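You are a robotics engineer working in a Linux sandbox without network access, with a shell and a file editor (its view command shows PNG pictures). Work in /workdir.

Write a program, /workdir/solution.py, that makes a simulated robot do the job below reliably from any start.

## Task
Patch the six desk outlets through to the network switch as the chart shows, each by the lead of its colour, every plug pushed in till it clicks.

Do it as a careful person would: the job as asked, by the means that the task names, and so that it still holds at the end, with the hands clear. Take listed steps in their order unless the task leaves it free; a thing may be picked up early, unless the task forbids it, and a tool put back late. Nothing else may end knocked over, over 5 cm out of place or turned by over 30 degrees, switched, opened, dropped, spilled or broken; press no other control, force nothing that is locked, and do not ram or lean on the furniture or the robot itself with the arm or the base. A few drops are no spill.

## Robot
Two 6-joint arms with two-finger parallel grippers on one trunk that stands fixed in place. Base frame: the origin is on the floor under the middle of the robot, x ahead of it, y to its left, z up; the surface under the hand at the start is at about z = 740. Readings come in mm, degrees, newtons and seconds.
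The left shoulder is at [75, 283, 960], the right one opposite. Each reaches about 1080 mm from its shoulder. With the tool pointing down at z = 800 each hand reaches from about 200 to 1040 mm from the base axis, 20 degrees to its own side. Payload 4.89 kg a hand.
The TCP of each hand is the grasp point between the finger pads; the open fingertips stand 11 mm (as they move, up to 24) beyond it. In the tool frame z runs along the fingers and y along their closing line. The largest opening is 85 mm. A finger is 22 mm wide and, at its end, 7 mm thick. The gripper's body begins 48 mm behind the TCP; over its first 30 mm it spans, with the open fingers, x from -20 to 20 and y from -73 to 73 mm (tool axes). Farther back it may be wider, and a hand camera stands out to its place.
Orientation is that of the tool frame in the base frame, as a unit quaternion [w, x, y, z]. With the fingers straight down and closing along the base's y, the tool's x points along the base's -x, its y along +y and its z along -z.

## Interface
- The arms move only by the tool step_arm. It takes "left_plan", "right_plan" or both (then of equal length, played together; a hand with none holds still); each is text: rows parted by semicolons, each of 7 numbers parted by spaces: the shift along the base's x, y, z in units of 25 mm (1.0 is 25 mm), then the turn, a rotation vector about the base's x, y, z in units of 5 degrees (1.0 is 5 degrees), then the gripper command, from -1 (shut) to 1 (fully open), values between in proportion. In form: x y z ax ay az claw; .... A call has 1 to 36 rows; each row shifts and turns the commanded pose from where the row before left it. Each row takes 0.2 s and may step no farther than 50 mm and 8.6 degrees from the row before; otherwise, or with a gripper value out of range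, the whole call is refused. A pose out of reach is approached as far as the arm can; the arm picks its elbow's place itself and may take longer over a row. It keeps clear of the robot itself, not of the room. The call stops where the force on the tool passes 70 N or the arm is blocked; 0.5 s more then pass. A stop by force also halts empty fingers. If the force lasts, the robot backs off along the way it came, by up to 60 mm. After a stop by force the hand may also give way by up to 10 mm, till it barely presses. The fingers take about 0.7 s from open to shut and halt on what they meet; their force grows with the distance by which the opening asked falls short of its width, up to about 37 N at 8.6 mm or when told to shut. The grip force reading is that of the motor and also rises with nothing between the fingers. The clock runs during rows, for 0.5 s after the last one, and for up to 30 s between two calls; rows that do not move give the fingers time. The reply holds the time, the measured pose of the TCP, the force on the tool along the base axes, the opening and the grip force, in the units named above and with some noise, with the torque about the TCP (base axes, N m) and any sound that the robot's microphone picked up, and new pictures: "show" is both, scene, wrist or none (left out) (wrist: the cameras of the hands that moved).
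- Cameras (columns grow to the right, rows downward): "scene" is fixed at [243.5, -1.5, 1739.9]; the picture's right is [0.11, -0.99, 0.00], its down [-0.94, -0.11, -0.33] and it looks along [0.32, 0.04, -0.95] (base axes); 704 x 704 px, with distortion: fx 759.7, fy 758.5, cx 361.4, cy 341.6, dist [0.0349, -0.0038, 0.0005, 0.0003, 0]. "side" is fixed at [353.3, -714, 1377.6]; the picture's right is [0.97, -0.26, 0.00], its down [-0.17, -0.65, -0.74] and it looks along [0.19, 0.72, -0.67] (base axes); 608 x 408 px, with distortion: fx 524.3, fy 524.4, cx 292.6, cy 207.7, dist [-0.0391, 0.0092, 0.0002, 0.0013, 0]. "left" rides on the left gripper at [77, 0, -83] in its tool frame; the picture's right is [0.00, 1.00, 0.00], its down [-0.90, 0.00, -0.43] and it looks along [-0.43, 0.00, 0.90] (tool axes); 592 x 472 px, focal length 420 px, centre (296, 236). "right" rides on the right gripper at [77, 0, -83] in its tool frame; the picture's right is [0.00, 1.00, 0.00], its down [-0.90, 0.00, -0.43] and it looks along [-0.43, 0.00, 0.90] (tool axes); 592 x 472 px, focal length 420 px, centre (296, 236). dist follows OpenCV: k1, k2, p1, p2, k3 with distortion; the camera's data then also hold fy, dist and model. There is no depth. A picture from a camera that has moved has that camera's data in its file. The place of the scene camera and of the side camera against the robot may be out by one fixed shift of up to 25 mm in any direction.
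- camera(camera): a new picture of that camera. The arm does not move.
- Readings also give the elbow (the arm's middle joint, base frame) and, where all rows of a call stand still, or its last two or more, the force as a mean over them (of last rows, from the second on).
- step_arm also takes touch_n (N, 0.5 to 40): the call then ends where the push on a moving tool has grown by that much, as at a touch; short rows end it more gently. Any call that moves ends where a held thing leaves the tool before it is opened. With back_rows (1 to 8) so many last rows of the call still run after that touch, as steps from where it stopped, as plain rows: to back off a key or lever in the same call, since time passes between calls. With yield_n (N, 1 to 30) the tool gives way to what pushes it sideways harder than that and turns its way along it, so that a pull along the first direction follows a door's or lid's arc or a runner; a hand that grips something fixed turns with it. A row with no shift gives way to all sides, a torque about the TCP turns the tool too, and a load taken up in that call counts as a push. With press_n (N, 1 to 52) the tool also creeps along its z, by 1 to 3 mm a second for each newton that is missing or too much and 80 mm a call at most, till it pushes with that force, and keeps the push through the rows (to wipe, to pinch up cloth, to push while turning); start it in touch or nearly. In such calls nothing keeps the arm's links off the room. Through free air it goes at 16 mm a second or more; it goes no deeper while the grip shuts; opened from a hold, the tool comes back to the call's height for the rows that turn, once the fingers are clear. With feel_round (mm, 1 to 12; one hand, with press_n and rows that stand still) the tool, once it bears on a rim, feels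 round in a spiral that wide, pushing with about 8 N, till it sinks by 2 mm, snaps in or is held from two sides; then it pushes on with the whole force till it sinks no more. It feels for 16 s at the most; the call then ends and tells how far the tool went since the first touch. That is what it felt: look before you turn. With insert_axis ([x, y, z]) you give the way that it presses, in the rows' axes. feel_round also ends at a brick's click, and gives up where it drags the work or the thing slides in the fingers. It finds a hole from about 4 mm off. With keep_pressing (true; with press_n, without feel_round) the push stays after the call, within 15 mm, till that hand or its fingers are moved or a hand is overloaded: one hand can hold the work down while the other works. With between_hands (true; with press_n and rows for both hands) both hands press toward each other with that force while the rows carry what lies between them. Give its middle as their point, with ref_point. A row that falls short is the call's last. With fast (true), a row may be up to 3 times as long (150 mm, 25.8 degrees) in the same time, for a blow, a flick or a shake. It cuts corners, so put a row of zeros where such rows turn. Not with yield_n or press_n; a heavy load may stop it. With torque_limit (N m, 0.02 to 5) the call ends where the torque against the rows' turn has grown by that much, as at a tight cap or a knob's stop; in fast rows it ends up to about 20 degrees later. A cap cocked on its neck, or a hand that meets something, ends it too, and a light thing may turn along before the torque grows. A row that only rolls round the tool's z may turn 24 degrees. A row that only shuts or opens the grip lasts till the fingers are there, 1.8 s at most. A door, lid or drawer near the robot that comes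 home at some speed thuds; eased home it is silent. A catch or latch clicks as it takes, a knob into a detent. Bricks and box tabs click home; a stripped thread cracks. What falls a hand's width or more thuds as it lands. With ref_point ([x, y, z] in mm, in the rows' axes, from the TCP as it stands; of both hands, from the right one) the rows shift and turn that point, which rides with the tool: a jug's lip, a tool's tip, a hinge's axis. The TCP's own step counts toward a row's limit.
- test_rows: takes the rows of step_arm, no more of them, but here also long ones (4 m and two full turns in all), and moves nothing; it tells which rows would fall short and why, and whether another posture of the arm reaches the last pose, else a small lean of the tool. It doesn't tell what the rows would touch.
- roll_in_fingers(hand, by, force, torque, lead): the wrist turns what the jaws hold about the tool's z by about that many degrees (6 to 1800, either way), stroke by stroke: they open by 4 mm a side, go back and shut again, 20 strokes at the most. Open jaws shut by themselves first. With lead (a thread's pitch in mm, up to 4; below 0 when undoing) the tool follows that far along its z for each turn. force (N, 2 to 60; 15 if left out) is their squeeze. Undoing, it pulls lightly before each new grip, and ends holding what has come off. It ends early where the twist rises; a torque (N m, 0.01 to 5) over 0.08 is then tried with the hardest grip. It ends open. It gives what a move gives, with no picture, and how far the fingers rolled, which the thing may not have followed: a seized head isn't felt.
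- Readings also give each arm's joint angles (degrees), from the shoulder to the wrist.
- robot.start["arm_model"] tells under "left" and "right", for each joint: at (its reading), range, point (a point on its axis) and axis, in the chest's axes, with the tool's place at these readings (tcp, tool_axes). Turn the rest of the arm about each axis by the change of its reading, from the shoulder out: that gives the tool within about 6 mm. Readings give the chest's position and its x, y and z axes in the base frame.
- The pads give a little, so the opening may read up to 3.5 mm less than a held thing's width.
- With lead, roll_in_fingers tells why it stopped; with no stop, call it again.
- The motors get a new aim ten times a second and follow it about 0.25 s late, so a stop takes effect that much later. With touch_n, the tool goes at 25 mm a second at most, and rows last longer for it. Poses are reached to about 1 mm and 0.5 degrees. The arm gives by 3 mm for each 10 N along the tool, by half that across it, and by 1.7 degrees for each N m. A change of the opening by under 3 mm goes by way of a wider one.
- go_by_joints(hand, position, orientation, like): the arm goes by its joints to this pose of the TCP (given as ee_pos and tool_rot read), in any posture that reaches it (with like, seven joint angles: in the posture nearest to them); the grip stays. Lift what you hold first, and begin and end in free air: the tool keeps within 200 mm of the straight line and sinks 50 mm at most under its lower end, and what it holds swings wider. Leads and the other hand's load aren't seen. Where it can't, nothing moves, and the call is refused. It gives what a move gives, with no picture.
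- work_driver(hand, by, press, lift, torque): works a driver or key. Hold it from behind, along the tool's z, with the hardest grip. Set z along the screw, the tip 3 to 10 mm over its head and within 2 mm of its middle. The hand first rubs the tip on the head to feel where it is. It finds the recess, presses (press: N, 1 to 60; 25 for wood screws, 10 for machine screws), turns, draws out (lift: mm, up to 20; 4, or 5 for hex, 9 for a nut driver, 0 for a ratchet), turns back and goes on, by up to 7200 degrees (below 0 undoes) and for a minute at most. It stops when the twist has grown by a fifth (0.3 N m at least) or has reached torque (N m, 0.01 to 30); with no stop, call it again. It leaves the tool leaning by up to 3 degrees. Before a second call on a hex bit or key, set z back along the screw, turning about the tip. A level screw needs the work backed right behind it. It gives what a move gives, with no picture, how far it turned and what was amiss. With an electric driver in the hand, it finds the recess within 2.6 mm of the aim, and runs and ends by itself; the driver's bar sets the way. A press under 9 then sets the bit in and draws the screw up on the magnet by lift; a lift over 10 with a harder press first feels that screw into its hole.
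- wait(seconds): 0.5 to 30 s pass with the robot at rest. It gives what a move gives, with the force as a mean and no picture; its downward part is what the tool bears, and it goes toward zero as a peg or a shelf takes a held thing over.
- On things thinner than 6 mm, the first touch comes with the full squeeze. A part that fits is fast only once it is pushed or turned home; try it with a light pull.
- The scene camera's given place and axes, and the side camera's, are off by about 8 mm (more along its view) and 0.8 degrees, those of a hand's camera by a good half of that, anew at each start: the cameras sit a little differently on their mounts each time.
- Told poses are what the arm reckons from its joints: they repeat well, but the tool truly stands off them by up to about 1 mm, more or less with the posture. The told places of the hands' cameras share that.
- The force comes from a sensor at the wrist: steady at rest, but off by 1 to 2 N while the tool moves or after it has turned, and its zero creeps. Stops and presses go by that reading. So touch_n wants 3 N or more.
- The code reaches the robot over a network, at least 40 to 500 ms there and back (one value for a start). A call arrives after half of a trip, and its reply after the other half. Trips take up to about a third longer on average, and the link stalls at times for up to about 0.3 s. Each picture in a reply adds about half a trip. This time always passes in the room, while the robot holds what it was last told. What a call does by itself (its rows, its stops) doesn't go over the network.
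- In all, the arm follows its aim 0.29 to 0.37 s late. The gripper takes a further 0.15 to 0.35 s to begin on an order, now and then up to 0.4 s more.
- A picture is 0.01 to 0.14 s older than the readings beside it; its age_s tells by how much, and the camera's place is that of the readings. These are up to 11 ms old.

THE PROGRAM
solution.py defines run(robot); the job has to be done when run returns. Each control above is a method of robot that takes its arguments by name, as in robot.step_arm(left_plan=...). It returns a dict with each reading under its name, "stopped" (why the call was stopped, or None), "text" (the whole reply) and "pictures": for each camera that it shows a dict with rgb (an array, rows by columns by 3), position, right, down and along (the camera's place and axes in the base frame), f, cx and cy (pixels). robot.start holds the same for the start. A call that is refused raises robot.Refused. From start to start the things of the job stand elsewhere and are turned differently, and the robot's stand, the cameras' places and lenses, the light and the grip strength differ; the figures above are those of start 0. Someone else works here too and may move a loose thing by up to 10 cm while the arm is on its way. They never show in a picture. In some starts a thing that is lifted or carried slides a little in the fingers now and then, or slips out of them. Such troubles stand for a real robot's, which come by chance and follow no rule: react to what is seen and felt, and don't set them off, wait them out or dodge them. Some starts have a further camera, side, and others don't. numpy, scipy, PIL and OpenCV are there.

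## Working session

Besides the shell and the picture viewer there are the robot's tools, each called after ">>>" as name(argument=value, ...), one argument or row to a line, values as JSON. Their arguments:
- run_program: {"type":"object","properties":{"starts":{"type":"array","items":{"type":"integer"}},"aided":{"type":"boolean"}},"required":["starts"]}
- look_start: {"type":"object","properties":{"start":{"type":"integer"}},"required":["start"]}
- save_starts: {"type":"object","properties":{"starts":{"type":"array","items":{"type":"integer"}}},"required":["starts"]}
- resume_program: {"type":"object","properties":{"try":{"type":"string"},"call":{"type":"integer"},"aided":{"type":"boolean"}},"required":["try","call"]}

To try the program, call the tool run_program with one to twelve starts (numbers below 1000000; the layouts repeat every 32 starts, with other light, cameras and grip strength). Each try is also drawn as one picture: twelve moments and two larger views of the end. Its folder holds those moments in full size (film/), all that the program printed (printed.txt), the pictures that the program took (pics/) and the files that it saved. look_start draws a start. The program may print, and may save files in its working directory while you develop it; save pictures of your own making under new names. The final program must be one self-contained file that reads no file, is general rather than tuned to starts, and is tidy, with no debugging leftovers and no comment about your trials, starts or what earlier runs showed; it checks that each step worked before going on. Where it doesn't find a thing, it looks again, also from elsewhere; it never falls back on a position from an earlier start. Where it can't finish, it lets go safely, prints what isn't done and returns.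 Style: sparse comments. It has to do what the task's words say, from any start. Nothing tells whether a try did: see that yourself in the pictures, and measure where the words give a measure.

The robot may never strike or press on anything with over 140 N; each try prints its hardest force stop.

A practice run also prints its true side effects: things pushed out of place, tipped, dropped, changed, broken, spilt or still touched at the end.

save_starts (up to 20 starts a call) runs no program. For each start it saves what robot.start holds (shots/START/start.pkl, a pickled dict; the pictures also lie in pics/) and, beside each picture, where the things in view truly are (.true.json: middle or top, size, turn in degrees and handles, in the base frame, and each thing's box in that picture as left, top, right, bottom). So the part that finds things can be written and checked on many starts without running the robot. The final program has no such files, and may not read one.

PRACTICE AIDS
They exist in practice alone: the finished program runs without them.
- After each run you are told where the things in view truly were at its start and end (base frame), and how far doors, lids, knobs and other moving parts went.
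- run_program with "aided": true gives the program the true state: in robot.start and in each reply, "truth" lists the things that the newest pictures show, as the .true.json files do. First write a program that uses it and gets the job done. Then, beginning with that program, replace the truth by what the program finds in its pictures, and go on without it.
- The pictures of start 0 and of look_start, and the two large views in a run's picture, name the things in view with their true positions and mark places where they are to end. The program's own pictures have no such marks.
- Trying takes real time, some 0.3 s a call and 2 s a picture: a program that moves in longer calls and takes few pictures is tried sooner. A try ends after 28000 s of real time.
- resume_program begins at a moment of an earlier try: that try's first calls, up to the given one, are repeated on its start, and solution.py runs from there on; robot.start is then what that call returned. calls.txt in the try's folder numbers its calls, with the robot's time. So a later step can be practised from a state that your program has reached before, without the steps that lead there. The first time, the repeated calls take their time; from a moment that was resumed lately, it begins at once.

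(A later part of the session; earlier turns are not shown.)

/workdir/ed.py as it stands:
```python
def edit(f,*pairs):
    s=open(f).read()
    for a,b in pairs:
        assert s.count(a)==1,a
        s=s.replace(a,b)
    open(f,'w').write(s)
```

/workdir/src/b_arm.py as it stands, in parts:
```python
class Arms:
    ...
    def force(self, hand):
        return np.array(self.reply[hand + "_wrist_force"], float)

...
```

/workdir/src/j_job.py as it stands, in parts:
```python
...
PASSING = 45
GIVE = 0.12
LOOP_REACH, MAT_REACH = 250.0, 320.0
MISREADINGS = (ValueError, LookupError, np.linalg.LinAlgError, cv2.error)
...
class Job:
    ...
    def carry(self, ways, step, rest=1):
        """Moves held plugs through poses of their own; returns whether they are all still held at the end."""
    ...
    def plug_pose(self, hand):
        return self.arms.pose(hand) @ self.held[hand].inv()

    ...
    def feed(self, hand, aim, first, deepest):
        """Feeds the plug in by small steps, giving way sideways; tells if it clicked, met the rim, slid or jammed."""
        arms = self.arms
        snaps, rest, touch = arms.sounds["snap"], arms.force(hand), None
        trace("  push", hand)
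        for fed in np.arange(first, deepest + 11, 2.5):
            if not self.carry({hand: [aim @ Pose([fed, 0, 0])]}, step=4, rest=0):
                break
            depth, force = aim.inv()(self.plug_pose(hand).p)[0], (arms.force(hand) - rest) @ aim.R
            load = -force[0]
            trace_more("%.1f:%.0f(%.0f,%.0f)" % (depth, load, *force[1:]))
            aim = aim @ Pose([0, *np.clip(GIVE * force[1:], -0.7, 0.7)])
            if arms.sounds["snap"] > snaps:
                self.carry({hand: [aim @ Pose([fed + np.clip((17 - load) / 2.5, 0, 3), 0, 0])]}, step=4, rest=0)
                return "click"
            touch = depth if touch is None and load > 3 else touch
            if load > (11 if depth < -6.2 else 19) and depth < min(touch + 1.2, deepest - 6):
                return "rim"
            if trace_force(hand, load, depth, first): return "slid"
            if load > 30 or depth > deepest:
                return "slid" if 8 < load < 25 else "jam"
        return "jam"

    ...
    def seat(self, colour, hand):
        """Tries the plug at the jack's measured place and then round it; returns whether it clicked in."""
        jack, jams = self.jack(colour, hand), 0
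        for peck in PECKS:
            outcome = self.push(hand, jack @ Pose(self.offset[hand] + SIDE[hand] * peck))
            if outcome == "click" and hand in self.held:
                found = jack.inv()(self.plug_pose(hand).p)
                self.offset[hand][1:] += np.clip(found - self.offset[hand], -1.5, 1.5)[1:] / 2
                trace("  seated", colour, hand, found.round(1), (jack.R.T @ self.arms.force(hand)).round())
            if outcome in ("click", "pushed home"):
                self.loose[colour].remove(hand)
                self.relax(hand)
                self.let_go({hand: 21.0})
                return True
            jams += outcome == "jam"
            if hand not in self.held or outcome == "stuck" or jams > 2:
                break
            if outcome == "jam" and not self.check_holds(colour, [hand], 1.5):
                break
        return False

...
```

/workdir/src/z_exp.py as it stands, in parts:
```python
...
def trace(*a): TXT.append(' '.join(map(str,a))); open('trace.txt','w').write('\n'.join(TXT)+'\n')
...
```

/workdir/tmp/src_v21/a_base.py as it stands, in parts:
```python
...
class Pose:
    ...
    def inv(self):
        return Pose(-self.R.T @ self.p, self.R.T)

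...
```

```bash
cd /workdir && cat src/g_plug.py src/h_grasp.py src/z_exp.py
```

```text
def prism(*sections, bevel=0.0):
    """The corners of a body given by its cross sections (x, half width, bottom, top)."""
    return np.unique([(x, side * (half - bevel * k), z) for x, half, bottom, top in sections for side in (-1, 1)
                      for k in (0, 1) for z in (bottom + bevel * (1 - k), top - bevel * (1 - k))], axis=0)


BOOT = prism((0, 6.8, -5.5, 5.5), (-11.8, 6.7, -5.6, 5.6), (-17.8, 3.8, -4.1, 4.1), bevel=0.9)
NECK = prism((-17.8, 3.7, -4, 4), (-24, 3.3, -3.3, 3.3), (-32, 2.9, -2.9, 2.9), bevel=1.2)
NOSE = prism((0, 5.85, -3.8, 3.8), (8, 5.85, -3.8, 3.8))
LATCH = prism((6.5, 1.75, 4, 5), (-8.1, 1.75, 6.5, 7.5))


class Silhouette:
    """The coloured part of a plug as one view shows it, to be compared with a plug's shape."""

    def __init__(self, view, colour, rough):
        self.view = view
        hsv = hsv_of(view.rgb, 0.6)
        self.scale = view.f[0] / np.linalg.norm(rough.p - view.pose.p)
        window = view.project(rough(prism((12, 15, -5, 5), (-27, 15, -5, 5))))
        inside = cv2.fillConvexPoly(np.zeros(hsv.shape[:2], np.uint8), cv2.convexHull(window.astype(np.int32)), 1)
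        step = max(1, int(self.scale / 1.2))
        self.pixels = np.argwhere(inside[::step, ::step])[:, ::-1] * step
        u, v = self.pixels.T
        tinted = tint(hsv, colour)
        chroma = hsv[..., 1] * hsv[..., 2] * (tinted > 0.02)
        share = chroma / (cv2.dilate(chroma, disc(2.5 * self.scale)) + 1)
        seen = cv2.morphologyEx(np.minimum(2 * tinted, ramp(share, 0.2, 0.65)), cv2.MORPH_CLOSE, disc(3))
        others = np.max([tint(hsv[v, u], c) for c in COLOURS if c != colour], 0)
        self.seen, self.weight = seen[v, u], step / self.scale * (1 - 0.6 * others)

    def depth_in(self, corners):
        hull = cv2.convexHull(self.view.project(corners).astype(np.float32))[:, 0].astype(float)
        edges = np.roll(hull, -1, 0) - hull
        inward = edges[:, ::-1] * [-1, 1] / (np.linalg.norm(edges, axis=1, keepdims=True) + 1e-9)
        return (inward @ self.pixels.T - (hull * inward).sum(1)[:, None]).min(0)

    def misfit(self, plug, swell):
        eye = plug.inv()(self.view.pose.p)
        depth = np.maximum(self.depth_in(plug(BOOT)), self.depth_in(plug(NECK)))
        for part, in_front in ((NOSE, eye[0] > 0), (LATCH, eye[2] > 5)):
            if in_front:
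                depth = np.minimum(depth, -self.depth_in(plug(part)))
        return (ramp(depth + swell, -1.1, 1.1) - self.seen) * self.weight


def nearest_point(starts, directions):
    across = [np.eye(3) - np.outer(d, d) for d in directions]
    return np.linalg.solve(sum(across), sum(a @ s for a, s in zip(across, starts)))


def refine(function, x, steps, rounds):
    """Gauss-Newton with given difference steps; returns the parameters and the sum of squares."""
    x, now = np.array(x, float), function(x)
    for _ in range(rounds):
        slopes = np.stack([function(x + step) - now for step in np.diag(steps)], 1)
        change = -steps * np.linalg.solve(slopes.T @ slopes + 1e-3 * np.eye(len(x)), slopes.T @ now)
        trials = [(x + share * change, function(x + share * change)) for share in (1.0, 2.0)]
        better, then = min(trials, key=lambda t: t[1] @ t[1])
        if then @ then > 0.998 * now @ now:
            break
        x, now = better, then
    return x, now @ now


def fit_plug(views, colour, rough):
    """A plug's pose, how many quarter turns it is rolled from latch up, and the misfit in mm2 for each view."""
    silhouettes = [Silhouette(view, colour, rough) for view in views]

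    def pose_of(x, quarters):
        return Pose(x[:3], turn(x[3] * Z) @ turn(x[4] * Y) @ turn((x[5] + 90 * quarters) * X))

    def misfit(x, quarters):
        leanings = [(x[2] - rough.p[2]) / 4, x[4] / 6, x[5] / 6, x[6] * 2]
        return np.concatenate([s.misfit(pose_of(x, quarters), x[6]) for s in silhouettes] + [leanings])

    steps, start = np.array([0.2, 0.2, 0.3, 0.8, 1.5, 1.5, 0.2]), [*rough.p, bearing(rough.R[:, 0]), 0, 0, 0]
    start = refine(lambda x: misfit(x, 2), start, steps, 6)[0]
    fits = [(*refine(lambda x: misfit(x, q), [*start[:5], 0, 0], steps, 8), q) for q in range(4)]
    x, cost, quarters = min(fits, key=lambda fit: fit[1])
    trace("  fit", colour, x[:6].round(1), [round(f[1]) for f in fits])
    rest = TABLE + (6.8 if quarters % 2 else 5.4)
    if x[2] < rest + 2.0 and abs(x[4]) < 7 and abs(x[5]) < 18:
        free = [0, 1, 3, 6]
        x[[2, 4, 5]] = rest, 0, 0
        x[free] = refine(lambda y: misfit([y[0], y[1], rest, y[2], 0, 0, y[3]], quarters), x[free], steps[free], 6)[0]
    return pose_of(x, quarters), quarters, cost / len(views)


def slide_in_hand(view, colour, plug):
    """How a held plug sits against where it is thought to be, and the misfit in mm2."""
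    silhouette = Silhouette(view, colour, plug)

    def misfit(x):
        return np.append(silhouette.misfit(plug @ Pose(x[:3], turn(x[3] * Y)), x[4]), x * [0.5, 2, 0.7, 0.15, 2])

    steps = np.array([0.2, 0.2, 0.3, 1.5, 0.2])
    fits = [refine(misfit, np.array([along, 0, 0, 0, 0.0]), steps, 10) for along in (-5, 0, 5)]
    x, cost = min(fits, key=lambda fit: fit[1])
    trace("  in hand", x.round(1), round(cost))
    return Pose([x[0], 0, x[2]], turn(x[3] * Y)), cost


def find_plug(views, desks, colour, near):
    """The rough pose of a plug close to an expected one, from where its end lies in each view."""
    ends = []
    for desk in desks:
        lead = desk.lead(colour)
        plugs = [p for p in (lead.plugs.values() if lead else ()) if p and p.R[:, 0] @ near.R[:, 0] > 0.5]
        plugs = [p for p in plugs if np.linalg.norm(p.p - near.p) < 60]
        if not plugs:
            return None
        ends.append(min(plugs, key=lambda p: np.linalg.norm(p.p - near.p)))
    rays = [unit(end.p - view.pose.p) for end, view in zip(ends, views)]
    place = nearest_point([end.p for end in ends], rays)
    if not TABLE - 6 < place[2] < TABLE + 100:
        return None
    if place[2] < TABLE + 12:
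        place = np.mean([end.p + ray * (TABLE + 5.5 - end.p[2]) / ray[2] for end, ray in zip(ends, rays)], 0)
    return frame(place, sum(end.R[:, 0] for end in ends))


TIP = 24.0
SHUT = 0.0


def grip(slant, camera_ahead, forward=0.0, raised=0.0):
    """The tool's pose against a level plug that it takes from above, with the fingertips just clear of the desk."""
    sine, cosine = np.sin(np.radians(slant)), np.cos(np.radians(slant))
    origin = [forward - TIP * sine - 11 * cosine, 0, TIP * cosine + 11 * abs(sine) - 4.6 + raised]
    return frame(origin, np.array([cosine, 0, sine]) * (1 if camera_ahead else -1), np.array([sine, 0, -cosine]))


PATCH_GRIP = {"left": grip(0, False, -1.0), "right": grip(36, True, 0.5)}


def hand_outline(gap):
    """Points on the outside of the hand and its camera, in the tool frame."""
    rings = np.array([(TIP, 11, gap / 2 + 7), (-2, 11, gap / 2 + 9), (-14, 14, gap / 2 + 22), (-30, 19, gap / 2 + 38),
                      (-60, 20, 68), (-78, 36, 60), (-150, 45, 45)])
    rings = np.stack([np.interp(np.arange(0, 6.01, 0.25), range(7), column) for column in rings.T], 1)
    body = [(a * x, b * y, z) for z, x, y in rings for a, b in itertools.product((-1, 0, 1), repeat=2)]
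    return np.vstack([body, LENS(list(itertools.product((-16, 16), (-16, 16), (-26, 4))))])


def fingertips(gap, width):
    """Points on the ends of the fingers, all the way that they sweep as they shut on a thing."""
    across = np.arange(width / 2 + 1.5, gap / 2 + 7.6, 1.5)
    return np.array([(x, side * y, TIP) for x in np.linspace(-11, 11, 9) for side in (-1, 1) for y in across])


class Handle:
    """A place at which a lead can be taken: a plug, or the cable some way back from one.

    `level` is its frame with z up; `quarters` is how far the lead is rolled there from latch up."""

    def __init__(self, colour, pose, quarters, desks, back=0.0):
        self.colour, self.pose, self.quarters, self.desks, self.back = colour, pose, quarters, desks, back
        self.level = pose @ Pose(R=turn(-90 * quarters * X))
        self.width = 5.5 if back else 11.0 if quarters % 2 else 13.7

    def opening_for(self, tool, fixtures):
        """The widest opening with which the hand can come down here, or None."""
        for gap in np.array([14, 10, 7]) + max(self.width, 11):
            outline, tips = tool(hand_outline(gap)), tool(fingertips(gap, self.width))
            low = tips[tips[:, 2] < TABLE + 5.7]
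            if (min(fixture.distance(outline).min() for fixture in fixtures) > 2 and outline[-8:, 2].min() > TABLE + 25
                    and all((desk.room(low, self.colour) > 0).all() for desk in self.desks)):
                return gap
        return None


class Grasp:
    def __init__(self, handle, tool, gap, slant=0):
        self.handle, self.tool, self.gap, self.slant = handle, tool, gap, slant

    def above(self, height):
        return self.tool.moved(height * Z)

    def hold(self, tool):
        """The tool's pose in the plug's frame once the fingers have shut there, which centres the plug between them."""
        found, flat = self.handle.level.inv() @ tool, X + Z
        centred = frame(found.p * flat, found.R[:, 0] * flat, found.R[:, 2] * flat)
        return Pose(R=turn(-90 * self.handle.quarters * X)) @ centred


import pickle
LOG={'pics':[],'holds':[],'n':0}
TXT=[]
def trace(*a): TXT.append(' '.join(map(str,a))); open('trace.txt','w').write('\n'.join(TXT)+'\n')
def trace_more(*a): TXT[-1]+=' '+' '.join(map(str,a)); open('trace.txt','w').write('\n'.join(TXT)+'\n')
FORCE_SLID=False
def trace_force(hand,load,depth,first): return FORCE_SLID and first<-5 and load>8 and depth>-5.6
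def trace_look(job,h):
    if FORCE_SLID: job.arms.move({h:job.arms.aim[h]},rest=1,look=True)
def trace_error():
    import traceback; trace('  ! ERROR',traceback.format_exc())
def trace_if(c,*a):
    if c: trace(*a)
def trace_test(t):
    LOG['n']+=1
    if 'short' in t: trace('  ! test',LOG['n'],t[:150])
def trace_limit(job,step):
    trace('--- call',LOG['n'])
    if job.arms.reply['clock']>LIMIT: trace_end(job); raise Limit
LIMIT=1600
def trace_pictures(p): LOG['pics'].append({h:{k:v for k,v in d.items() if k!='rgb'} for h,d in p.items()})
def trace_reply(r):
    LOG['n']+=1
    h=[l for l in r['text'].splitlines() if l.startswith('heard') and l!='heard: snap']
    if r['stopped'] or h or 'out of reach' in r['text']: trace('  ! call',LOG['n'],str(r['stopped'])[:170],h)
def trace_desk(job,views,leads):
    im=np.clip(job.desk.sheet.draw(views)[...,::-1]*1.3,0,255).astype(np.uint8).copy()
    for l in leads.values():
        if l is None: continue
        cv2.polylines(im,[job.desk.sheet.pixel(l.line).round().astype(np.int32)],False,(255,255,255),1)
        for p in l.plugs.values():
            if p is not None:
                a,b=job.desk.sheet.pixel(p([[0,0,0],[25,0,0]])).round().astype(int); cv2.arrowedLine(im,tuple(a),tuple(b),(255,255,255),1)
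    cv2.imwrite('desk%03d.jpg'%LOG['n'],im)
def trace_hold(job,h,c):
    LOG['holds'].append((len(LOG['pics'])-1,{h:(c,job.plug_pose(h).p,job.plug_pose(h).R,job.held[h].p,job.held[h].R)}))
def trace_scene(job,q):
    if q: job.arms.robot.camera(camera='scene'); LOG['n']+=1
FIRST=True
def trace_order(job,c):
    if FIRST:
        want='blue' if job.middle[0]>750 else 'red'
        return job.jacks[c]['right']-10*(c==want)
    return job.jacks[c]['right']
def trace_pass(job): pass
def trace_begin(job): np.set_printoptions(precision=2,suppress=True,linewidth=200)
def trace_end(job):
    trace('END t=%.0f'%job.arms.reply['clock'],job.arms.sounds,{c:e for c,e in job.loose.items() if e})
    print(TXT[-1])
    LOG['mount']={h:(c.mount.p,c.mount.R,c.cast) for h,c in job.cameras.items()}
    LOG['fix']={h:(f.pose.p,f.yaw) for h,f in job.fixtures.items() if f.pose}
    pickle.dump(LOG,open('log.pkl','wb'))
class Limit(Exception): pass
run_=run
def run(robot):
    try: run_(robot)
    except Limit: pass
```

```bash
cd /workdir && cat tmp/g.py; echo ------; cat tmp/f.py; echo -----; cat tmp/stat.py; echo ----; cat tl.sh mkexp.py final.py build.sh; ls; ls runs 2>/dev/null | tail
```

```text
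import sys; sys.path.insert(0,'tmp')
from f import *
run='035_start55'; C,L=cams(run)
sw,ou=new_switch(),new_outlets(); sw.place(*L['fix']['left']); ou.place(*L['fix']['right'])
vs=[load(run,n+'_right',C['right']) for n in ('403','405')]
for v in vs: print(v.pose.p,v.pose.R[:,2])
near=frame([895,-243,744],heading(-20))
sheet=Sheet(level(near.p),(-90,90),(-90,90),0.7)
desks=[Desk([v],sheet,sw,ou) for v in vs]
for d in desks:
    l=d.lead('orange'); print([(p.p,bearing(p.R[:,0])) for p in l.plugs.values() if p])
rough=find_plug(vs,desks,'orange',near); print(rough.p,bearing(rough.R[:,0]))
fit_plug(vs,'orange',rough)
true=frame([879.2,-246.2,778],heading(-27))
pose,q,m=fit_plug(vs,'orange',true); print(m)
ims=[]
for v in vs:
    im=np.clip(v.rgb[...,::-1],0,255).astype(np.uint8).copy(); im=cv2.resize(im,None,fx=4,fy=4)
    for P,col in ((pose,(0,255,0)),(rough,(255,0,0))):
        cv2.polylines(im,[cv2.convexHull(((v.project(P(BOOT))+.5)*4).astype(np.int32))],True,col,1)
    ims.append(im[760:1200,1000:1500])
cv2.imwrite('tmp/a.png',np.hstack(ims))
------
import sys,json,pickle,cv2,numpy as np
sys.path.insert(0,'.')
import solution as S
from solution import *
np.set_printoptions(precision=2,suppress=True,linewidth=200)
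S.trace=lambda *a: print(*a)
def load(run,name,cam):
    d=json.load(open(f'runs/{run}/pics/{name}.json')); d['rgb']=cv2.imread(f'runs/{run}/pics/{name}.png')[...,::-1]
    return View(d,cam)
def cams(run):
    L=pickle.load(open(f'runs/{run}/log.pkl','rb')); out={}
    for h,(p,R,c) in L['mount'].items():
        out[h]=Camera(); out[h].mount=Pose(p,R); out[h].cast=c
    return out,L
if __name__=='__main__':
    run='035_start55'; C,L=cams(run)
    vs=[load(run,n+'_right',C['right']) for n in ('403','405')]
    ims=[]
    for v in vs:
        h=hsv_of(v.rgb,0.6); t=tint(h,'orange')
        print(h[235,300],h[100,100],h[200,200],h[220,880-592])
        ims.append(np.dstack([t*255,h[...,1]*255,np.clip(h[...,0]*6,0,255)]).astype(np.uint8))
    cv2.imwrite('tmp/a.png',np.vstack([np.hstack([i[...,0] for i in ims]),np.hstack([i[...,1] for i in ims])]))
-----
import glob,pickle,re,numpy as np,sys
rows=[]
for d in sorted(glob.glob('runs/02[5-79]_start*')+glob.glob('runs/03*_start*')):
    try: L=pickle.load(open(d+'/log.pkl','rb'))
    except Exception: continue
    holds=[next(iter(h[1])) for h in L['holds']]
    k=0; cur={}
    for l in open(d+'/trace.txt'):
        if l.startswith('  in hand'):
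            v=[float(x) for x in re.search(r'\[(.*)\]',l).group(1).split()]; cost=int(l.split()[-1])
            h=holds[k]; k+=1
            cur[h]=dict(run=d[5:],hand=h,v=v,cost=cost,out=[],peak=[]); rows.append(cur[h])
        m=re.match(r'  push (\w+) (.*)',l)
        if m and m.group(1) in cur:
            t=m.group(2).split()
            cur[m.group(1)]['out'].append([x for x in t if x.isalpha()][0] if any(x.isalpha() for x in t) else '?')
            cur[m.group(1)]['peak'].append(max([int(x.split(':')[1]) for x in t if ':' in x] or [0]))
        m=re.match(r'  seated \w+ (\w+) \[(.*?)\]',l)
        if m: cur[m.group(1)]['found']=[float(x) for x in m.group(2).split()]
for h in ('left','right'):
    R=[r for r in rows if r['hand']==h]
    V=np.array([r['v'] for r in R if len(r['out'])==1 and r['peak'][0]<20])
    print(h,len(R),len(V),np.percentile(V,[0,2,16,50,84,98,100],axis=0).round(1))
    for r in R:
        if len(r['out'])!=1 or r['peak'][0]>=22 or abs(r['v'][3])>8: print('  ',r['run'],r['v'],r['cost'],''.join(o[0] for o in r['out']),r['peak'][-1:],r.get('found'))
----
#!/bin/sh
# brief trace: tl.sh RUN [extra exclusion regex]
grep -v "^---" runs/$1/trace.txt | grep -vE "^gauge|^  (${2:-fit})" | sed "s/\['left', 'right'\]//" | cut -c1-220
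import sys,pickle,subprocess
run,body=sys.argv[1],open(sys.argv[2]).read()
subprocess.run('./build.sh')
L=pickle.load(open(f'runs/{run}/log.pkl','rb'))
fix={h:(list(map(float,v[0])),float(v[1])) for h,v in L['fix'].items()}
mount={h:[x.tolist() for x in v] for h,v in L['mount'].items()}
s=open('solution.py').read()+f'''
def resumed(robot,done):
    job=Job(robot); trace_begin(job)
    for h,(p,y) in {fix!r}.items(): job.fixtures[h].place(np.array(p),y)
    for h,(p,R,c) in {mount!r}.items(): job.cameras[h].mount=Pose(p,R); job.cameras[h].cast=np.float32(c)
    job.jacks={{c:dict(left=p-1,right=o) for o,(c,p) in enumerate(zip(["red","yellow","green","blue","orange","purple"],[3,1,6,4,8,5]))}}
    job.loose={{c:set() if c in done else set(HANDS) for c in job.jacks}}
    return job
'''+body
open('solution.py','w').write(s)
import glob,re,ast
s=''.join(open(f).read() for f in sorted(glob.glob('src/*.py')) if 'z_exp' not in f)
s=''.join(l for l in s.splitlines(True) if not re.match(r'\s*(if )?trace\w*\(',l))
assert 'trace' not in s
open('solution.py','w').write(s)
tree=ast.parse(s)
for fn in ast.walk(tree):
    if isinstance(fn,ast.FunctionDef):
        st={n.id for n in ast.walk(fn) if isinstance(n,ast.Name) and isinstance(n.ctx,ast.Store)}|{a.arg for a in fn.args.args}
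        ld={n.id for n in ast.walk(fn) if isinstance(n,ast.Name) and isinstance(n.ctx,ast.Load)}
        if st-ld-{'_','self'}: print('unused in',fn.name,st-ld-{'_','self'})
names=[n.name for n in ast.walk(tree) if isinstance(n,(ast.FunctionDef,ast.ClassDef))]+re.findall(r'^([A-Z_]+)\b',s,re.M)+re.findall(r'self\.(\w+)',s)+re.findall(r'import (\w+)',s)
for n in set(names):
    if len(re.findall(r'\b'+n+r'\b',s))<2 and not n.startswith('__'): print('once',n)
for i,l in enumerate(s.splitlines(),1):
    if len(l)>120: print(i,len(l),l)
print(len(s.splitlines()),'lines')
#!/bin/sh
cd /workdir && cat src/*.py > solution.py && python3 -c "import solution" && rm -rf __pycache__ && wc -l solution.py
build.sh
dev.py
ed.py
exp_020.py
final.py
kin0.py
lib0.py
mkexp.py
mont.py
pics
runs
seq.py
shots
show.py
solution.py
src
start0
tl.sh
tmp
030_start75
030_start76
031_start76
032_start76
033_start76
034_start76
035_start37
035_start38
035_start55
035_start76
```

```bash
cd /workdir && cat src/d_fixtures.py src/e_chart.py src/f_leads.py
```

```text
TABLE = 740.0


class Fixture:
    """A box with a row of jacks. Its frame is in the middle of the jacks' faces, x away from the robot, z up."""

    def __init__(self, count, pitch, height, facing, boxes):
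        self.count, self.pitch, self.height, self.facing = count, pitch, height, facing
        self.boxes = np.array(boxes, float)
        self.pose = None

    def place(self, origin, yaw):
        self.pose = frame(origin, heading(yaw))

    @property
    def yaw(self):
        return bearing(self.pose.R[:, 0])

    def jack(self, index, pose=None):
        return (pose or self.pose) @ Pose([0, ((self.count - 1) / 2 - index) * self.pitch, 0], self.facing)

    def distance(self, points):
        local = self.pose.inv()(points)[..., None, :]
        beyond = np.maximum(self.boxes[:, 0] - local, local - self.boxes[:, 1])
        return (np.linalg.norm(np.maximum(beyond, 0), axis=-1) + np.minimum(beyond.max(-1), 0)).min(-1)

    def hides(self, eye, points):
        """Which points lie behind the fixture's body."""
        eye, points = self.pose.inv()(eye), self.pose.inv()(points)
        low, high = ((side - eye) / (points - eye + 1e-9) for side in self.boxes[-1])
        return np.minimum(low, high).max(-1) < np.minimum(np.maximum(low, high).min(-1), 1)


def new_switch():
    return Fixture(8, 26.0, TABLE + 46, np.eye(3), [[(0, -100, -8), (10, 100, 9)], [(9, -113, -46), (78, 113, 28)]])


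def new_outlets():
    return Fixture(6, 35.2, TABLE + 40, frame([0, 0, 0], -Z, -X).R,
                   [[(-8, -99, -10), (7, 99, 0)], [(-28, -111, -40), (43, 111, -9)]])


def find_switch(switch, views):
    """Looks for the row of white port numbers on the switch's blue top."""
    sheet = Sheet(level([0, 0, switch.height + 25]), (-450, 300), (-1000, -550), 1.0)
    shares = np.linspace(0, 1, switch.count)[:, None]
    for view in views:
        image = sheet.draw([view])
        hsv, red = hsv_of(image), cv2.GaussianBlur(image[..., 0], (0, 0), 0.7)
        blue = (np.abs(wrap(hsv[..., 0] - 211)) < 14) & (hsv[..., 1] > 0.22)
        top = cv2.morphologyEx(blue.astype(np.uint8), cv2.MORPH_CLOSE, disc(21)) > 0
        ground, peak = cv2.morphologyEx(red, cv2.MORPH_OPEN, disc(11)), cv2.dilate(red * top, disc(15))
        boxes, _, _ = blobs(top & (red > 1.5 * ground) & (red > 0.4 * ground + 0.6 * peak))
        boxes = boxes[(boxes[:, 3] > 12) & (boxes[:, 3] < 25) & (boxes[:, 2] > 4) & (boxes[:, 2] < 20)]
        marks = sheet.point(boxes[:, :2] + (boxes[:, 2:] - 1) / 2)
        for first, last in itertools.permutations(marks, 2):
            if first[1] > last[1] and abs(np.linalg.norm(last - first) / switch.pitch - switch.count + 1) < 0.5:
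                if (cKDTree(marks).query(first + shares * (last - first))[0] < 4).sum() >= switch.count - 1:
                    yaw = bearing(first - last) - 90
                    switch.place((first + last) / 2 - 22 * heading(yaw) - 25 * Z, yaw)
                    return True
    return False


def find_outlets(outlets, views):
    """Looks for the white slab of the outlet strip with its dark openings."""
    sheet = Sheet(level([0, 0, outlets.height - 5]), (-200, 550), (-1000, -550), 2.0)
    hsv = hsv_of(sheet.draw(views), 0.5)
    pale = hsv[..., 2] * ramp(hsv[..., 1], 0.35, 0.2).astype(np.float32)
    v, u = np.mgrid[-60:61:2, -130:131:2]
    best = 0.55
    for yaw in range(-16, 17, 2):
        across, back = np.tensordot(turn(yaw * Z)[:2, :2], [u, v], 1)
        slab = (np.abs(across) < 110) & (back > -43) & (back < 28)
        holes = (np.abs(across % outlets.pitch - outlets.pitch / 2) < 6) & (np.abs(back) < 5)
        scores = cv2.matchTemplate(pale, (slab & ~holes).astype(np.float32), cv2.TM_CCOEFF_NORMED)
        _, score, _, corner = cv2.minMaxLoc(scores)
        if score > best:
            best = score
            outlets.place(sheet.point(np.add(corner, [65, 30])) + 5 * Z, yaw)
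    return best > 0.55


def spot_jack(view, jack, reach):
    """The pixel at the middle of a jack's opening, looked for within reach of where it should be."""
    def edges(image):
        return cv2.GaussianBlur(image, (0, 0), 1.5) - cv2.GaussianBlur(image, (0, 0), 7)

    face = jack @ frame([0, 0, 0], Y, X)
    sheet = Sheet(face, (-10 - reach[0], 10 + reach[0]), (-10 - reach[1], 10 + reach[1]), 0.2)
    if not view.shows(face([[-8, -7, 0], [8, -7, 0], [-8, 8, 0], [8, 8, 0]])).all():
        return None
    v, u = np.mgrid[-50:51, -50:51] * 0.2
    hole = np.maximum(ramp(np.abs(u), 6.1, 5.9) * ramp(np.abs(v), 4.1, 3.9),
                      ramp(np.abs(u), 2.6, 2.4) * ramp(np.abs(v - 3), 3.7, 3.5))
    model = edges(-hole.astype(np.float32))[19:-14, 12:-12]
    seen = edges(np.log(view.sample(sheet.points).mean(-1) + 20))[19:-14, 12:-12]
    scores = cv2.matchTemplate(seen, model, cv2.TM_CCOEFF_NORMED)
    _, score, _, (column, row) = cv2.minMaxLoc(scores[1:-1, 1:-1])
    if score < 0.5:
        return None
    peak = scores[row:row + 3, column:column + 3]
    fine = [np.clip((a - c) / min(2 * (a - 2 * b + c), -1e-6), -1, 1) for a, b, c in (peak[1], peak[:, 1])]
    return view.project(sheet.point(np.add([column + 51, row + 51], fine)))


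def gauge(fixture, camera, views):
    """Fits the fixture's place, and how the camera sits on the hand, to the jacks seen from several sides."""
    def split(x):
        return frame(x[:3], heading(x[3])), Pose(x[4:7], turn(x[7:]))

    def misses(x):
        pose, mount = split(x)
        lenses = {view: view.told @ mount for view in views}
        jacks = [fixture.jack(i, pose).p for i in range(fixture.count)]
        return np.array([view.project(jacks[i], lenses[view]) - pixel for view, i, pixel in marks])

    def residuals(x):
        return np.concatenate([misses(x).ravel(), [x[2] - fixture.height], x[4:7] / 5, x[7:] / 0.6])

    x = np.array([*fixture.pose.p, fixture.yaw, *camera.mount.p, *turn_of(camera.mount.R)])
    for reach in ((11, 16), (5, 7), (3, 3)):
        marks = [(v, i, spot_jack(v, fixture.jack(i), reach)) for v in views for i in range(fixture.count)]
        marks = [mark for mark in marks if mark[2] is not None]
        if len(marks) < 10:
            return False
        for loss in ("soft_l1", "cauchy"):
            x = least_squares(residuals, x, loss=loss, f_scale=1.5).x
        fixture.pose, camera.mount = split(x)
    good = np.linalg.norm(misses(x), axis=1) < 3
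    trace("gauge", x.round(1), good.sum())
    ends = {i for (_, i, _), fits in zip(marks, good) if fits}
    return good.sum() >= 10 and len({v for (v, _, _), fits in zip(marks, good) if fits}) >= 3 and (
        {0, fixture.count - 1} <= ends or len(ends) >= fixture.count - 2)


def ink_of(rgb, grain):
    """How much darker than the ground round it each grey pixel is."""
    grey = rgb.mean(-1)
    ground = cv2.morphologyEx(grey, cv2.MORPH_CLOSE, disc(9 / grain))
    chroma = np.ptp(cv2.GaussianBlur(rgb, (0, 0), 0.6 / grain), axis=-1) / (ground + 1)
    coloured = cv2.dilate(ramp(chroma, 0.25, 0.35), disc(2 / grain))
    return ((1 - grey / (ground + 1)) * (1 - coloured)).astype(np.float32)


def writing_in(ink, least_height):
    """The part of a strip that holds its tall marks, or None."""
    boxes, _, _ = blobs(ink > max(0.5 * np.percentile(ink, 99.5), 0.15))
    boxes = boxes[(boxes[:, 3] > least_height) & (boxes[:, 3] < len(ink) - 1)]
    if not len(boxes):
        return None
    (left, top), (right, bottom) = boxes[:, :2].min(0), (boxes[:, :2] + boxes[:, 2:]).max(0)
    return ink[top:bottom, left:right]


def likeness(writing, strip, height):
    """How well some writing, brought to a height in pixels, matches what is printed in a strip."""
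    best, strip = 0.0, cv2.GaussianBlur(strip, (0, 0), height / 25)
    for tall, wide in itertools.product((0.95, 1.0, 1.05), (0.92, 1.0, 1.08)):
        scale = tall * height / len(writing)
        model = np.pad(cv2.resize(writing, None, fx=scale * wide, fy=scale, interpolation=cv2.INTER_CUBIC), 4)
        if model.shape[1] <= strip.shape[1]:
            model = cv2.GaussianBlur(model, (0, 0), height / 25)
            best = max(best, cv2.matchTemplate(strip, model, cv2.TM_CCOEFF_NORMED).max())
    return best


def jack_numbers(fixture, view, offset, size, light):
    """The strips in which a fixture's jacks are numbered, and the height of the numbers in pixels."""
    strips = []
    for index in range(fixture.count):
        middle = fixture.jack(index).p + fixture.pose.R @ offset
        sheet = Sheet(level(middle, fixture.yaw), (-size[0], size[0]), (-size[1], size[1]), 0.3)
        rgb = view.sample(sheet.points)
        strips.append(ink_of(np.repeat(300 - rgb[..., :1], 3, -1) if light else rgb, 0.3))
    heights = [len(w) for w in (writing_in(strip, 25) for strip in strips) if w is not None]
    return [np.pad(strip, 8) for strip in strips], np.median(heights or [1])


def chart_rows(view, middle, yaw):
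    """For each colour's bar on the chart, the writing to its left and to its right."""
    sheet = Sheet(level(middle, yaw) @ Pose(R=turn([69, 0, 0])), (-330, 330), (-170, 150), 0.6)
    rgb = sheet.draw([view])
    hsv, ink, rows = hsv_of(rgb), ink_of(rgb, 0.6), {}
    for colour in COLOURS:
        boxes, areas, _ = blobs(cv2.morphologyEx((tint(hsv, colour) > 0.5).astype(np.uint8), cv2.MORPH_CLOSE, disc(5)))
        bars = [(area, *box) for box, area in zip(boxes, areas) if 4 < box[2] / box[3] < 12 and 170 < box[2] < 450]
        if bars:
            _, left, top, width, height = max(bars)
            band = ink[max(top - height // 4, 0):top + height + height // 4]
            sides = band[:, max(left - width * 11 // 20, 0):left], band[:, left + width:left + width * 27 // 20]
            rows[colour] = [writing_in(side, 0.6 * height) if side.size else None for side in sides]
    return {colour: row for colour, row in rows.items() if all(w is not None for w in row)}


def match_numbers(writings, strips, height):
    """Gives each writing its own jack; None unless every other way of doing so fits clearly worse."""
    scores = np.array([[likeness(w, strip, height) for strip in strips] for w in writings])
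    rows, jacks = linear_sum_assignment(-scores)
    for row, jack in zip(rows, jacks):
        others = scores.copy()
        others[row, jack] = -1
        if others[linear_sum_assignment(-others)].sum() > scores[rows, jacks].sum() - 0.02:
            return None
    return jacks if np.median(scores[rows, jacks]) > 0.7 else None


def thin_parts(tinted, grain):
    """The mask of a lead's colour, without specks and without things too broad to be a lead."""
    mask = (tinted > 0.5).astype(np.uint8)
    broad = cv2.morphologyEx((tinted > 0.25).astype(np.uint8), cv2.MORPH_OPEN, disc(23 / grain))
    mask[cv2.dilate(broad, disc(31 / grain)) > 0] = 0
    mask = cv2.morphologyEx(cv2.morphologyEx(mask, cv2.MORPH_CLOSE, disc(3 / grain)), cv2.MORPH_OPEN, disc(2.5 / grain))
    _, areas, labels = blobs(mask)
    return np.append(False, areas * grain ** 2 > 25)[labels].astype(np.uint8)


def centre_line(mask, cover, grain):
    """The longest course along a mask, which may pass under what `cover` marks, as pixels 2 mm apart."""
    spots = np.argwhere(mask)[:, ::-1]
    cells = np.unique(spots * grain // 3, axis=0, return_inverse=True)[1].ravel()
    if len(spots) * grain ** 2 < 150 or cells.max() > 3000:
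        return None
    spots = np.stack([np.bincount(cells, c) for c in spots.T], 1) / np.bincount(cells)[:, None]
    apart = np.linalg.norm(spots[:, None] - spots, axis=-1) * grain
    links = np.where(apart < 8, apart, 0)
    bare = cv2.dilate(cover | mask, disc(9 / grain)) == 0
    for a, b in zip(*minimum_spanning_tree(apart).nonzero()):
        if 8 <= apart[a, b] < 220:
            u, v = np.linspace(spots[a], spots[b], 30).round().astype(int).T
            links[a, b] = apart[a, b] * (bare[v, u].mean() < 0.25 + 8 / apart[a, b])
    links = sparse.csr_matrix(links)
    courses, groups = [], connected_components(links, directed=False)[1]
    for group in np.argsort(-np.bincount(groups))[:3]:
        reach = [(groups == group) * 1.0]
        for _ in range(3):
            reach.append(np.nan_to_num(dijkstra(links, False, np.argmax(reach[-1])), posinf=-1))
        courses.append((reach[-1].max(), reach[-1], reach[-2]))
    length, forth, back = max(courses, key=lambda c: c[0])
    if length < 30:
        return None
    on = (forth >= 0) & (forth + back < length + 20)
    marks, spots = (forth - back + length)[on] / 2, spots[on]
    weights = np.exp(-0.5 * ((marks[:, None] - marks) / 3.0) ** 2)
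    weights /= weights.sum(1, keepdims=True)
    marks, spots = weights @ marks, weights @ spots
    order = np.argsort(marks)
    return np.stack([np.interp(np.arange(marks.min(), marks.max(), 2.0), marks[order], c[order]) for c in spots.T], 1)


def plug_at_end(line, mask, sheet):
    """The rough pose of the plug at a course's last point, or None if the course ends without one."""
    spots = sheet.point(np.argwhere(mask)[:, ::-1])
    place = frame(line[-1], line[-4] - line[max(-16, -len(line))])
    for _ in range(3):
        local = place.inv()(spots)
        near = local[(np.abs(local[:, 1]) < 10) & (local[:, 0] > -36) & (local[:, 0] < 12)]
        if len(near) < 10:
            return None
        front = np.percentile(near[:, 0], 98)
        boot, neck = near[near[:, 0] > front - 11], near[near[:, 0] < front - 20]
        if len(neck):
            place = frame(place([front, boot[:, 1].mean(), 0]), place.R @ (boot.mean(0) - neck.mean(0)))
    return place if len(boot) * sheet.grain ** 2 > 80 else None


class Lead:
    """A lead as it lies: its course from the left end to the right, and its plugs."""

    def __init__(self, colour, line, desk):
        sheet, mask = desk.sheet, desk.masks[colour]
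        self.colour = colour
        self.line = sheet.point(line if sheet.point(line[0])[1] > sheet.point(line[-1])[1] else line[::-1])
        self.length = 2.0 * len(line)
        self.plugs = {"left": plug_at_end(self.line[::-1], mask, sheet), "right": plug_at_end(self.line, mask, sheet)}
        u, v = sheet.pixel(self.line).round().astype(int).T
        noses = [plug([a, 0, 0]) for plug in self.plugs.values() if plug for a in range(-6, 9, 2)]
        self.body = np.vstack([self.line, *noses])
        self.seen = np.append(desk.tints[colour][v, u], [0.7] * len(noses))

    def crossings_under(self, other):
        """At how many places the other lead lies on this one."""
        apart, nearest = cKDTree(other.body).query(self.body)
        places, count = ndimage.label(ndimage.binary_closing(apart < 3.5, np.ones(5)) | (apart < 3.5))
        return sum((self.seen - other.seen[nearest])[places == k + 1].min() < -0.4 for k in range(count))


class Desk:
    """The leads on a patch of the desk, as some views show them."""

    def __init__(self, views, sheet, switch, outlets):
        self.sheet, self.rooms = sheet, {}
        hsv = hsv_of(sheet.draw(views, switch.hides))
        behind = sheet.map(lambda points: outlets.pose.inv()(points)[..., 0] > 110)
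        self.tints = {c: tint(hsv, c) * ~behind for c in COLOURS}
        self.masks = {c: thin_parts(self.tints[c], sheet.grain) for c in COLOURS}
        unseen = (hsv[..., 2] < 1) | (sheet.map(outlets.distance) < 12)
        self.cover = (unseen | np.any(list(self.masks.values()), 0)).astype(np.uint8)

    def pieces(self, colour):
        """The stretches of a lead, the longest first; one that hangs in the air breaks where two views meet."""
        mask, grain = self.masks[colour].copy(), self.sheet.grain
        for _ in range(3):
            line = centre_line(mask, self.cover, grain)
            if line is None:
                return
            yield Lead(colour, line, self)
            cv2.polylines(mask, [line.round().astype(np.int32)], False, 0, int(24 / grain))

    def lead(self, colour):
        return next(self.pieces(colour), None)

    def room(self, points, colour):
        """How far each point is from the leads of other colours."""
        if colour not in self.rooms:
            others = np.any([mask for c, mask in self.masks.items() if c != colour], 0)
            self.rooms[colour] = cv2.distanceTransform((~others).astype(np.uint8), cv2.DIST_L2, 3) * self.sheet.grain
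        return ndimage.map_coordinates(self.rooms[colour], self.sheet.pixel(points).T[::-1], order=1, mode="nearest")
```

```bash
cd /workdir && for r in 030_start76 035_start55 035_start37 035_start38 035_start76; do echo "== $r"; grep -E "push|did not|in hand|shut" runs/$r/trace.txt | grep -E "slid|rim|jam|stuck" | cut -c1-420; done
```

```text
== 030_start76
  push right -7.6:4 -7.5:8 -7.5:12 rim
  push right -6.4:3 -6.0:6 -5.6:10 -4.9:13 -3.6:16 -0.0:16 1.7:17 slid
  push right -7.2:2 -5.9:4 -5.3:8 -4.1:12 -3.1:16 -1.2:16 0.6:16 2.3:17 slid
  push right -7.4:3 -7.4:6 -7.2:13 rim
  push right -7.7:3 -7.7:7 -7.6:12 rim
== 035_start55
  push right -7.2:2(1,0) -6.2:6(1,1) -5.8:8(1,1) -4.8:11(1,2) -4.0:14(1,4) -3.1:16(1,5) 0.6:14(1,2) 2.4:16(-0,0) slid
  push right -7.4:3(-0,-0) -6.5:6(-0,0) -6.1:8(0,1) -5.1:11(0,1) -4.0:14(-0,3) -2.7:17(1,4) 0.8:15(0,3) 1.8:17(1,2) slid
  push right -7.6:3(0,0) -6.6:6(0,0) -6.1:9(0,1) -5.3:11(0,2) -3.7:14(-0,4) -3.0:17(0,5) 0.7:14(0,1) 1.6:16(1,1) slid
  push right -8.6:6(0,1) -8.5:10(0,1) -8.4:12(0,-0) rim
  push right -7.5:4(-0,0) -7.2:7(-0,1) -6.4:10(0,3) -5.3:13(1,5) -3.8:14(0,7) -1.1:14(-0,6) 1.7:14(1,8) slid
  push right -7.4:2(0,-1) -6.4:6(-0,0) -5.9:10(0,1) -4.6:12(0,2) -3.9:15(-0,2) -0.7:14(-0,3) 0.4:16(1,1) 2.0:17(-1,0) slid
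== 035_start37
  push right -8.2:4(0,1) -8.2:8(0,1) -8.1:13(1,1) rim
  push right -7.1:2(-0,-0) -6.9:6(-0,0) -6.8:10(0,1) -5.9:13(1,3) -3.5:14(1,6) -1.8:15(2,6) 2.1:14(1,7) slid
  push right -8.0:4(-0,0) -8.1:7(0,1) -5.4:9(1,2) -4.5:11(1,1) -3.7:13(1,3) -2.6:16(-1,4) 0.4:15(0,3) 2.2:17(1,2) slid
  push right -8.0:4(0,2) -8.0:8(0,1) -7.9:12(0,1) rim
  push right -7.4:3(-2,-2) -6.5:5(-1,0) -6.0:9(-0,1) -4.8:12(-0,2) -3.7:14(-0,3) -2.6:18(-0,4) 0.9:15(-0,2) 2.4:17(0,1) slid
  push right -8.2:6(-0,1) -6.3:6(1,0) -5.9:9(-2,1) -4.7:11(0,2) -3.4:15(0,4) -2.3:17(-1,5) 0.6:16(1,1) 2.0:18(1,1) slid
== 035_start38
  push right -8.8:6(-0,-0) -8.7:10(1,0) -8.6:16(1,1) rim
  push right -7.8:3(-0,0) -6.8:6(-0,0) -6.1:10(0,-0) -5.1:13(0,1) -4.1:16(0,4) -3.0:19(0,4) 0.3:17(1,3) 2.4:19(1,1) slid
  push right -8.8:6(1,0) -8.8:10(1,1) -8.7:14(0,1) rim
== 035_start76
  push right -7.0:2(-0,-0) -6.1:5(0,0) -5.6:9(0,1) -4.3:11(1,2) -3.6:14(2,4) -2.6:17(2,4) -0.9:18(0,2) 3.1:17(1,1) slid
  push right -7.8:4(0,-0) -7.7:8(0,-1) -7.6:12(1,1) rim
  push right -7.0:3(1,-0) -6.3:5(1,-0) -5.4:10(1,1) -4.2:12(1,2) -3.5:14(-1,4) -1.6:16(-1,4) -0.6:19(1,4) 3.1:16(-2,2) slid
  push right -6.8:3(-1,0) -6.2:6(0,0) -5.4:10(-0,0) -4.1:12(-0,2) -3.3:16(0,4) -2.6:18(0,4) 1.0:16(-0,2) slid
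```

```bash
cd /workdir && python3 - <<'E'
from ed import edit
edit('src/j_job.py',
("GIVE = 0.12\n",""),
("            aim = aim @ Pose([0, *np.clip(GIVE * force[1:], -0.7, 0.7)])\n",""),
('"""Feeds the plug in by small steps, giving way sideways; tells if it clicked, met the rim, slid or jammed."""','"""Feeds the plug in by small steps; tells if it clicked, met the rim, slid in the fingers or jammed."""'),
('return "slid" if 8 < load < 25 else "jam"','return "slid" if 8 < load < 25 and np.hypot(*force[1:]) < 5 else "jam"'),
("        jack, jams = self.jack(colour, hand), 0\n","        jack, jams = self.jack(colour, hand), 0\n        trace_probe(self, colour, hand)\n"),
)
edit('src/z_exp.py',
("def trace_pass(job): pass\n",'''def trace_pass(job): pass
PROBE=True
def trace_probe(job,colour,hand):
    if not PROBE: return
    jack=job.jack(colour,hand); arms=job.arms
    for axis,base,offs in ((2,[0,0,0],[1.0,0.2,1.8,-0.6,2.6,-1.4,3.4,-2.2,4.2,-3.0]),(1,[0,0,1.0],[-0.8,0.8,-1.6,1.6,-2.4,2.4])):
        out={}
        for o in offs:
            p=np.array(base,float); p[axis]=o; aim=jack@Pose(p)
            if hand not in job.held: return
            job.carry({hand:[aim@Pose([-12.5,0,0])]},step=12,rest=1); rest=arms.force(hand)
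            if hand not in job.held: return
            job.carry({hand:[aim@Pose([-3,0,0])]},step=3.5,rest=0)
            if hand not in job.held: return
            q=jack.inv()(job.plug_pose(hand).p); f=(arms.force(hand)-rest)@aim.R
            out[o]='%.1f>%.1f:%.0f[%.1f](%.0f)'%(o,q[0],-f[0],q[axis],f[axis])
            job.carry({hand:[aim@Pose([-12.5,0,0])]},step=12,rest=0)
        trace('  probe',hand,'yz'[axis-1],' '.join(out[o] for o in sorted(out)))
'''),("LIMIT=1600","LIMIT=2600"))
E
./build.sh
```

```text
1402 solution.py
```

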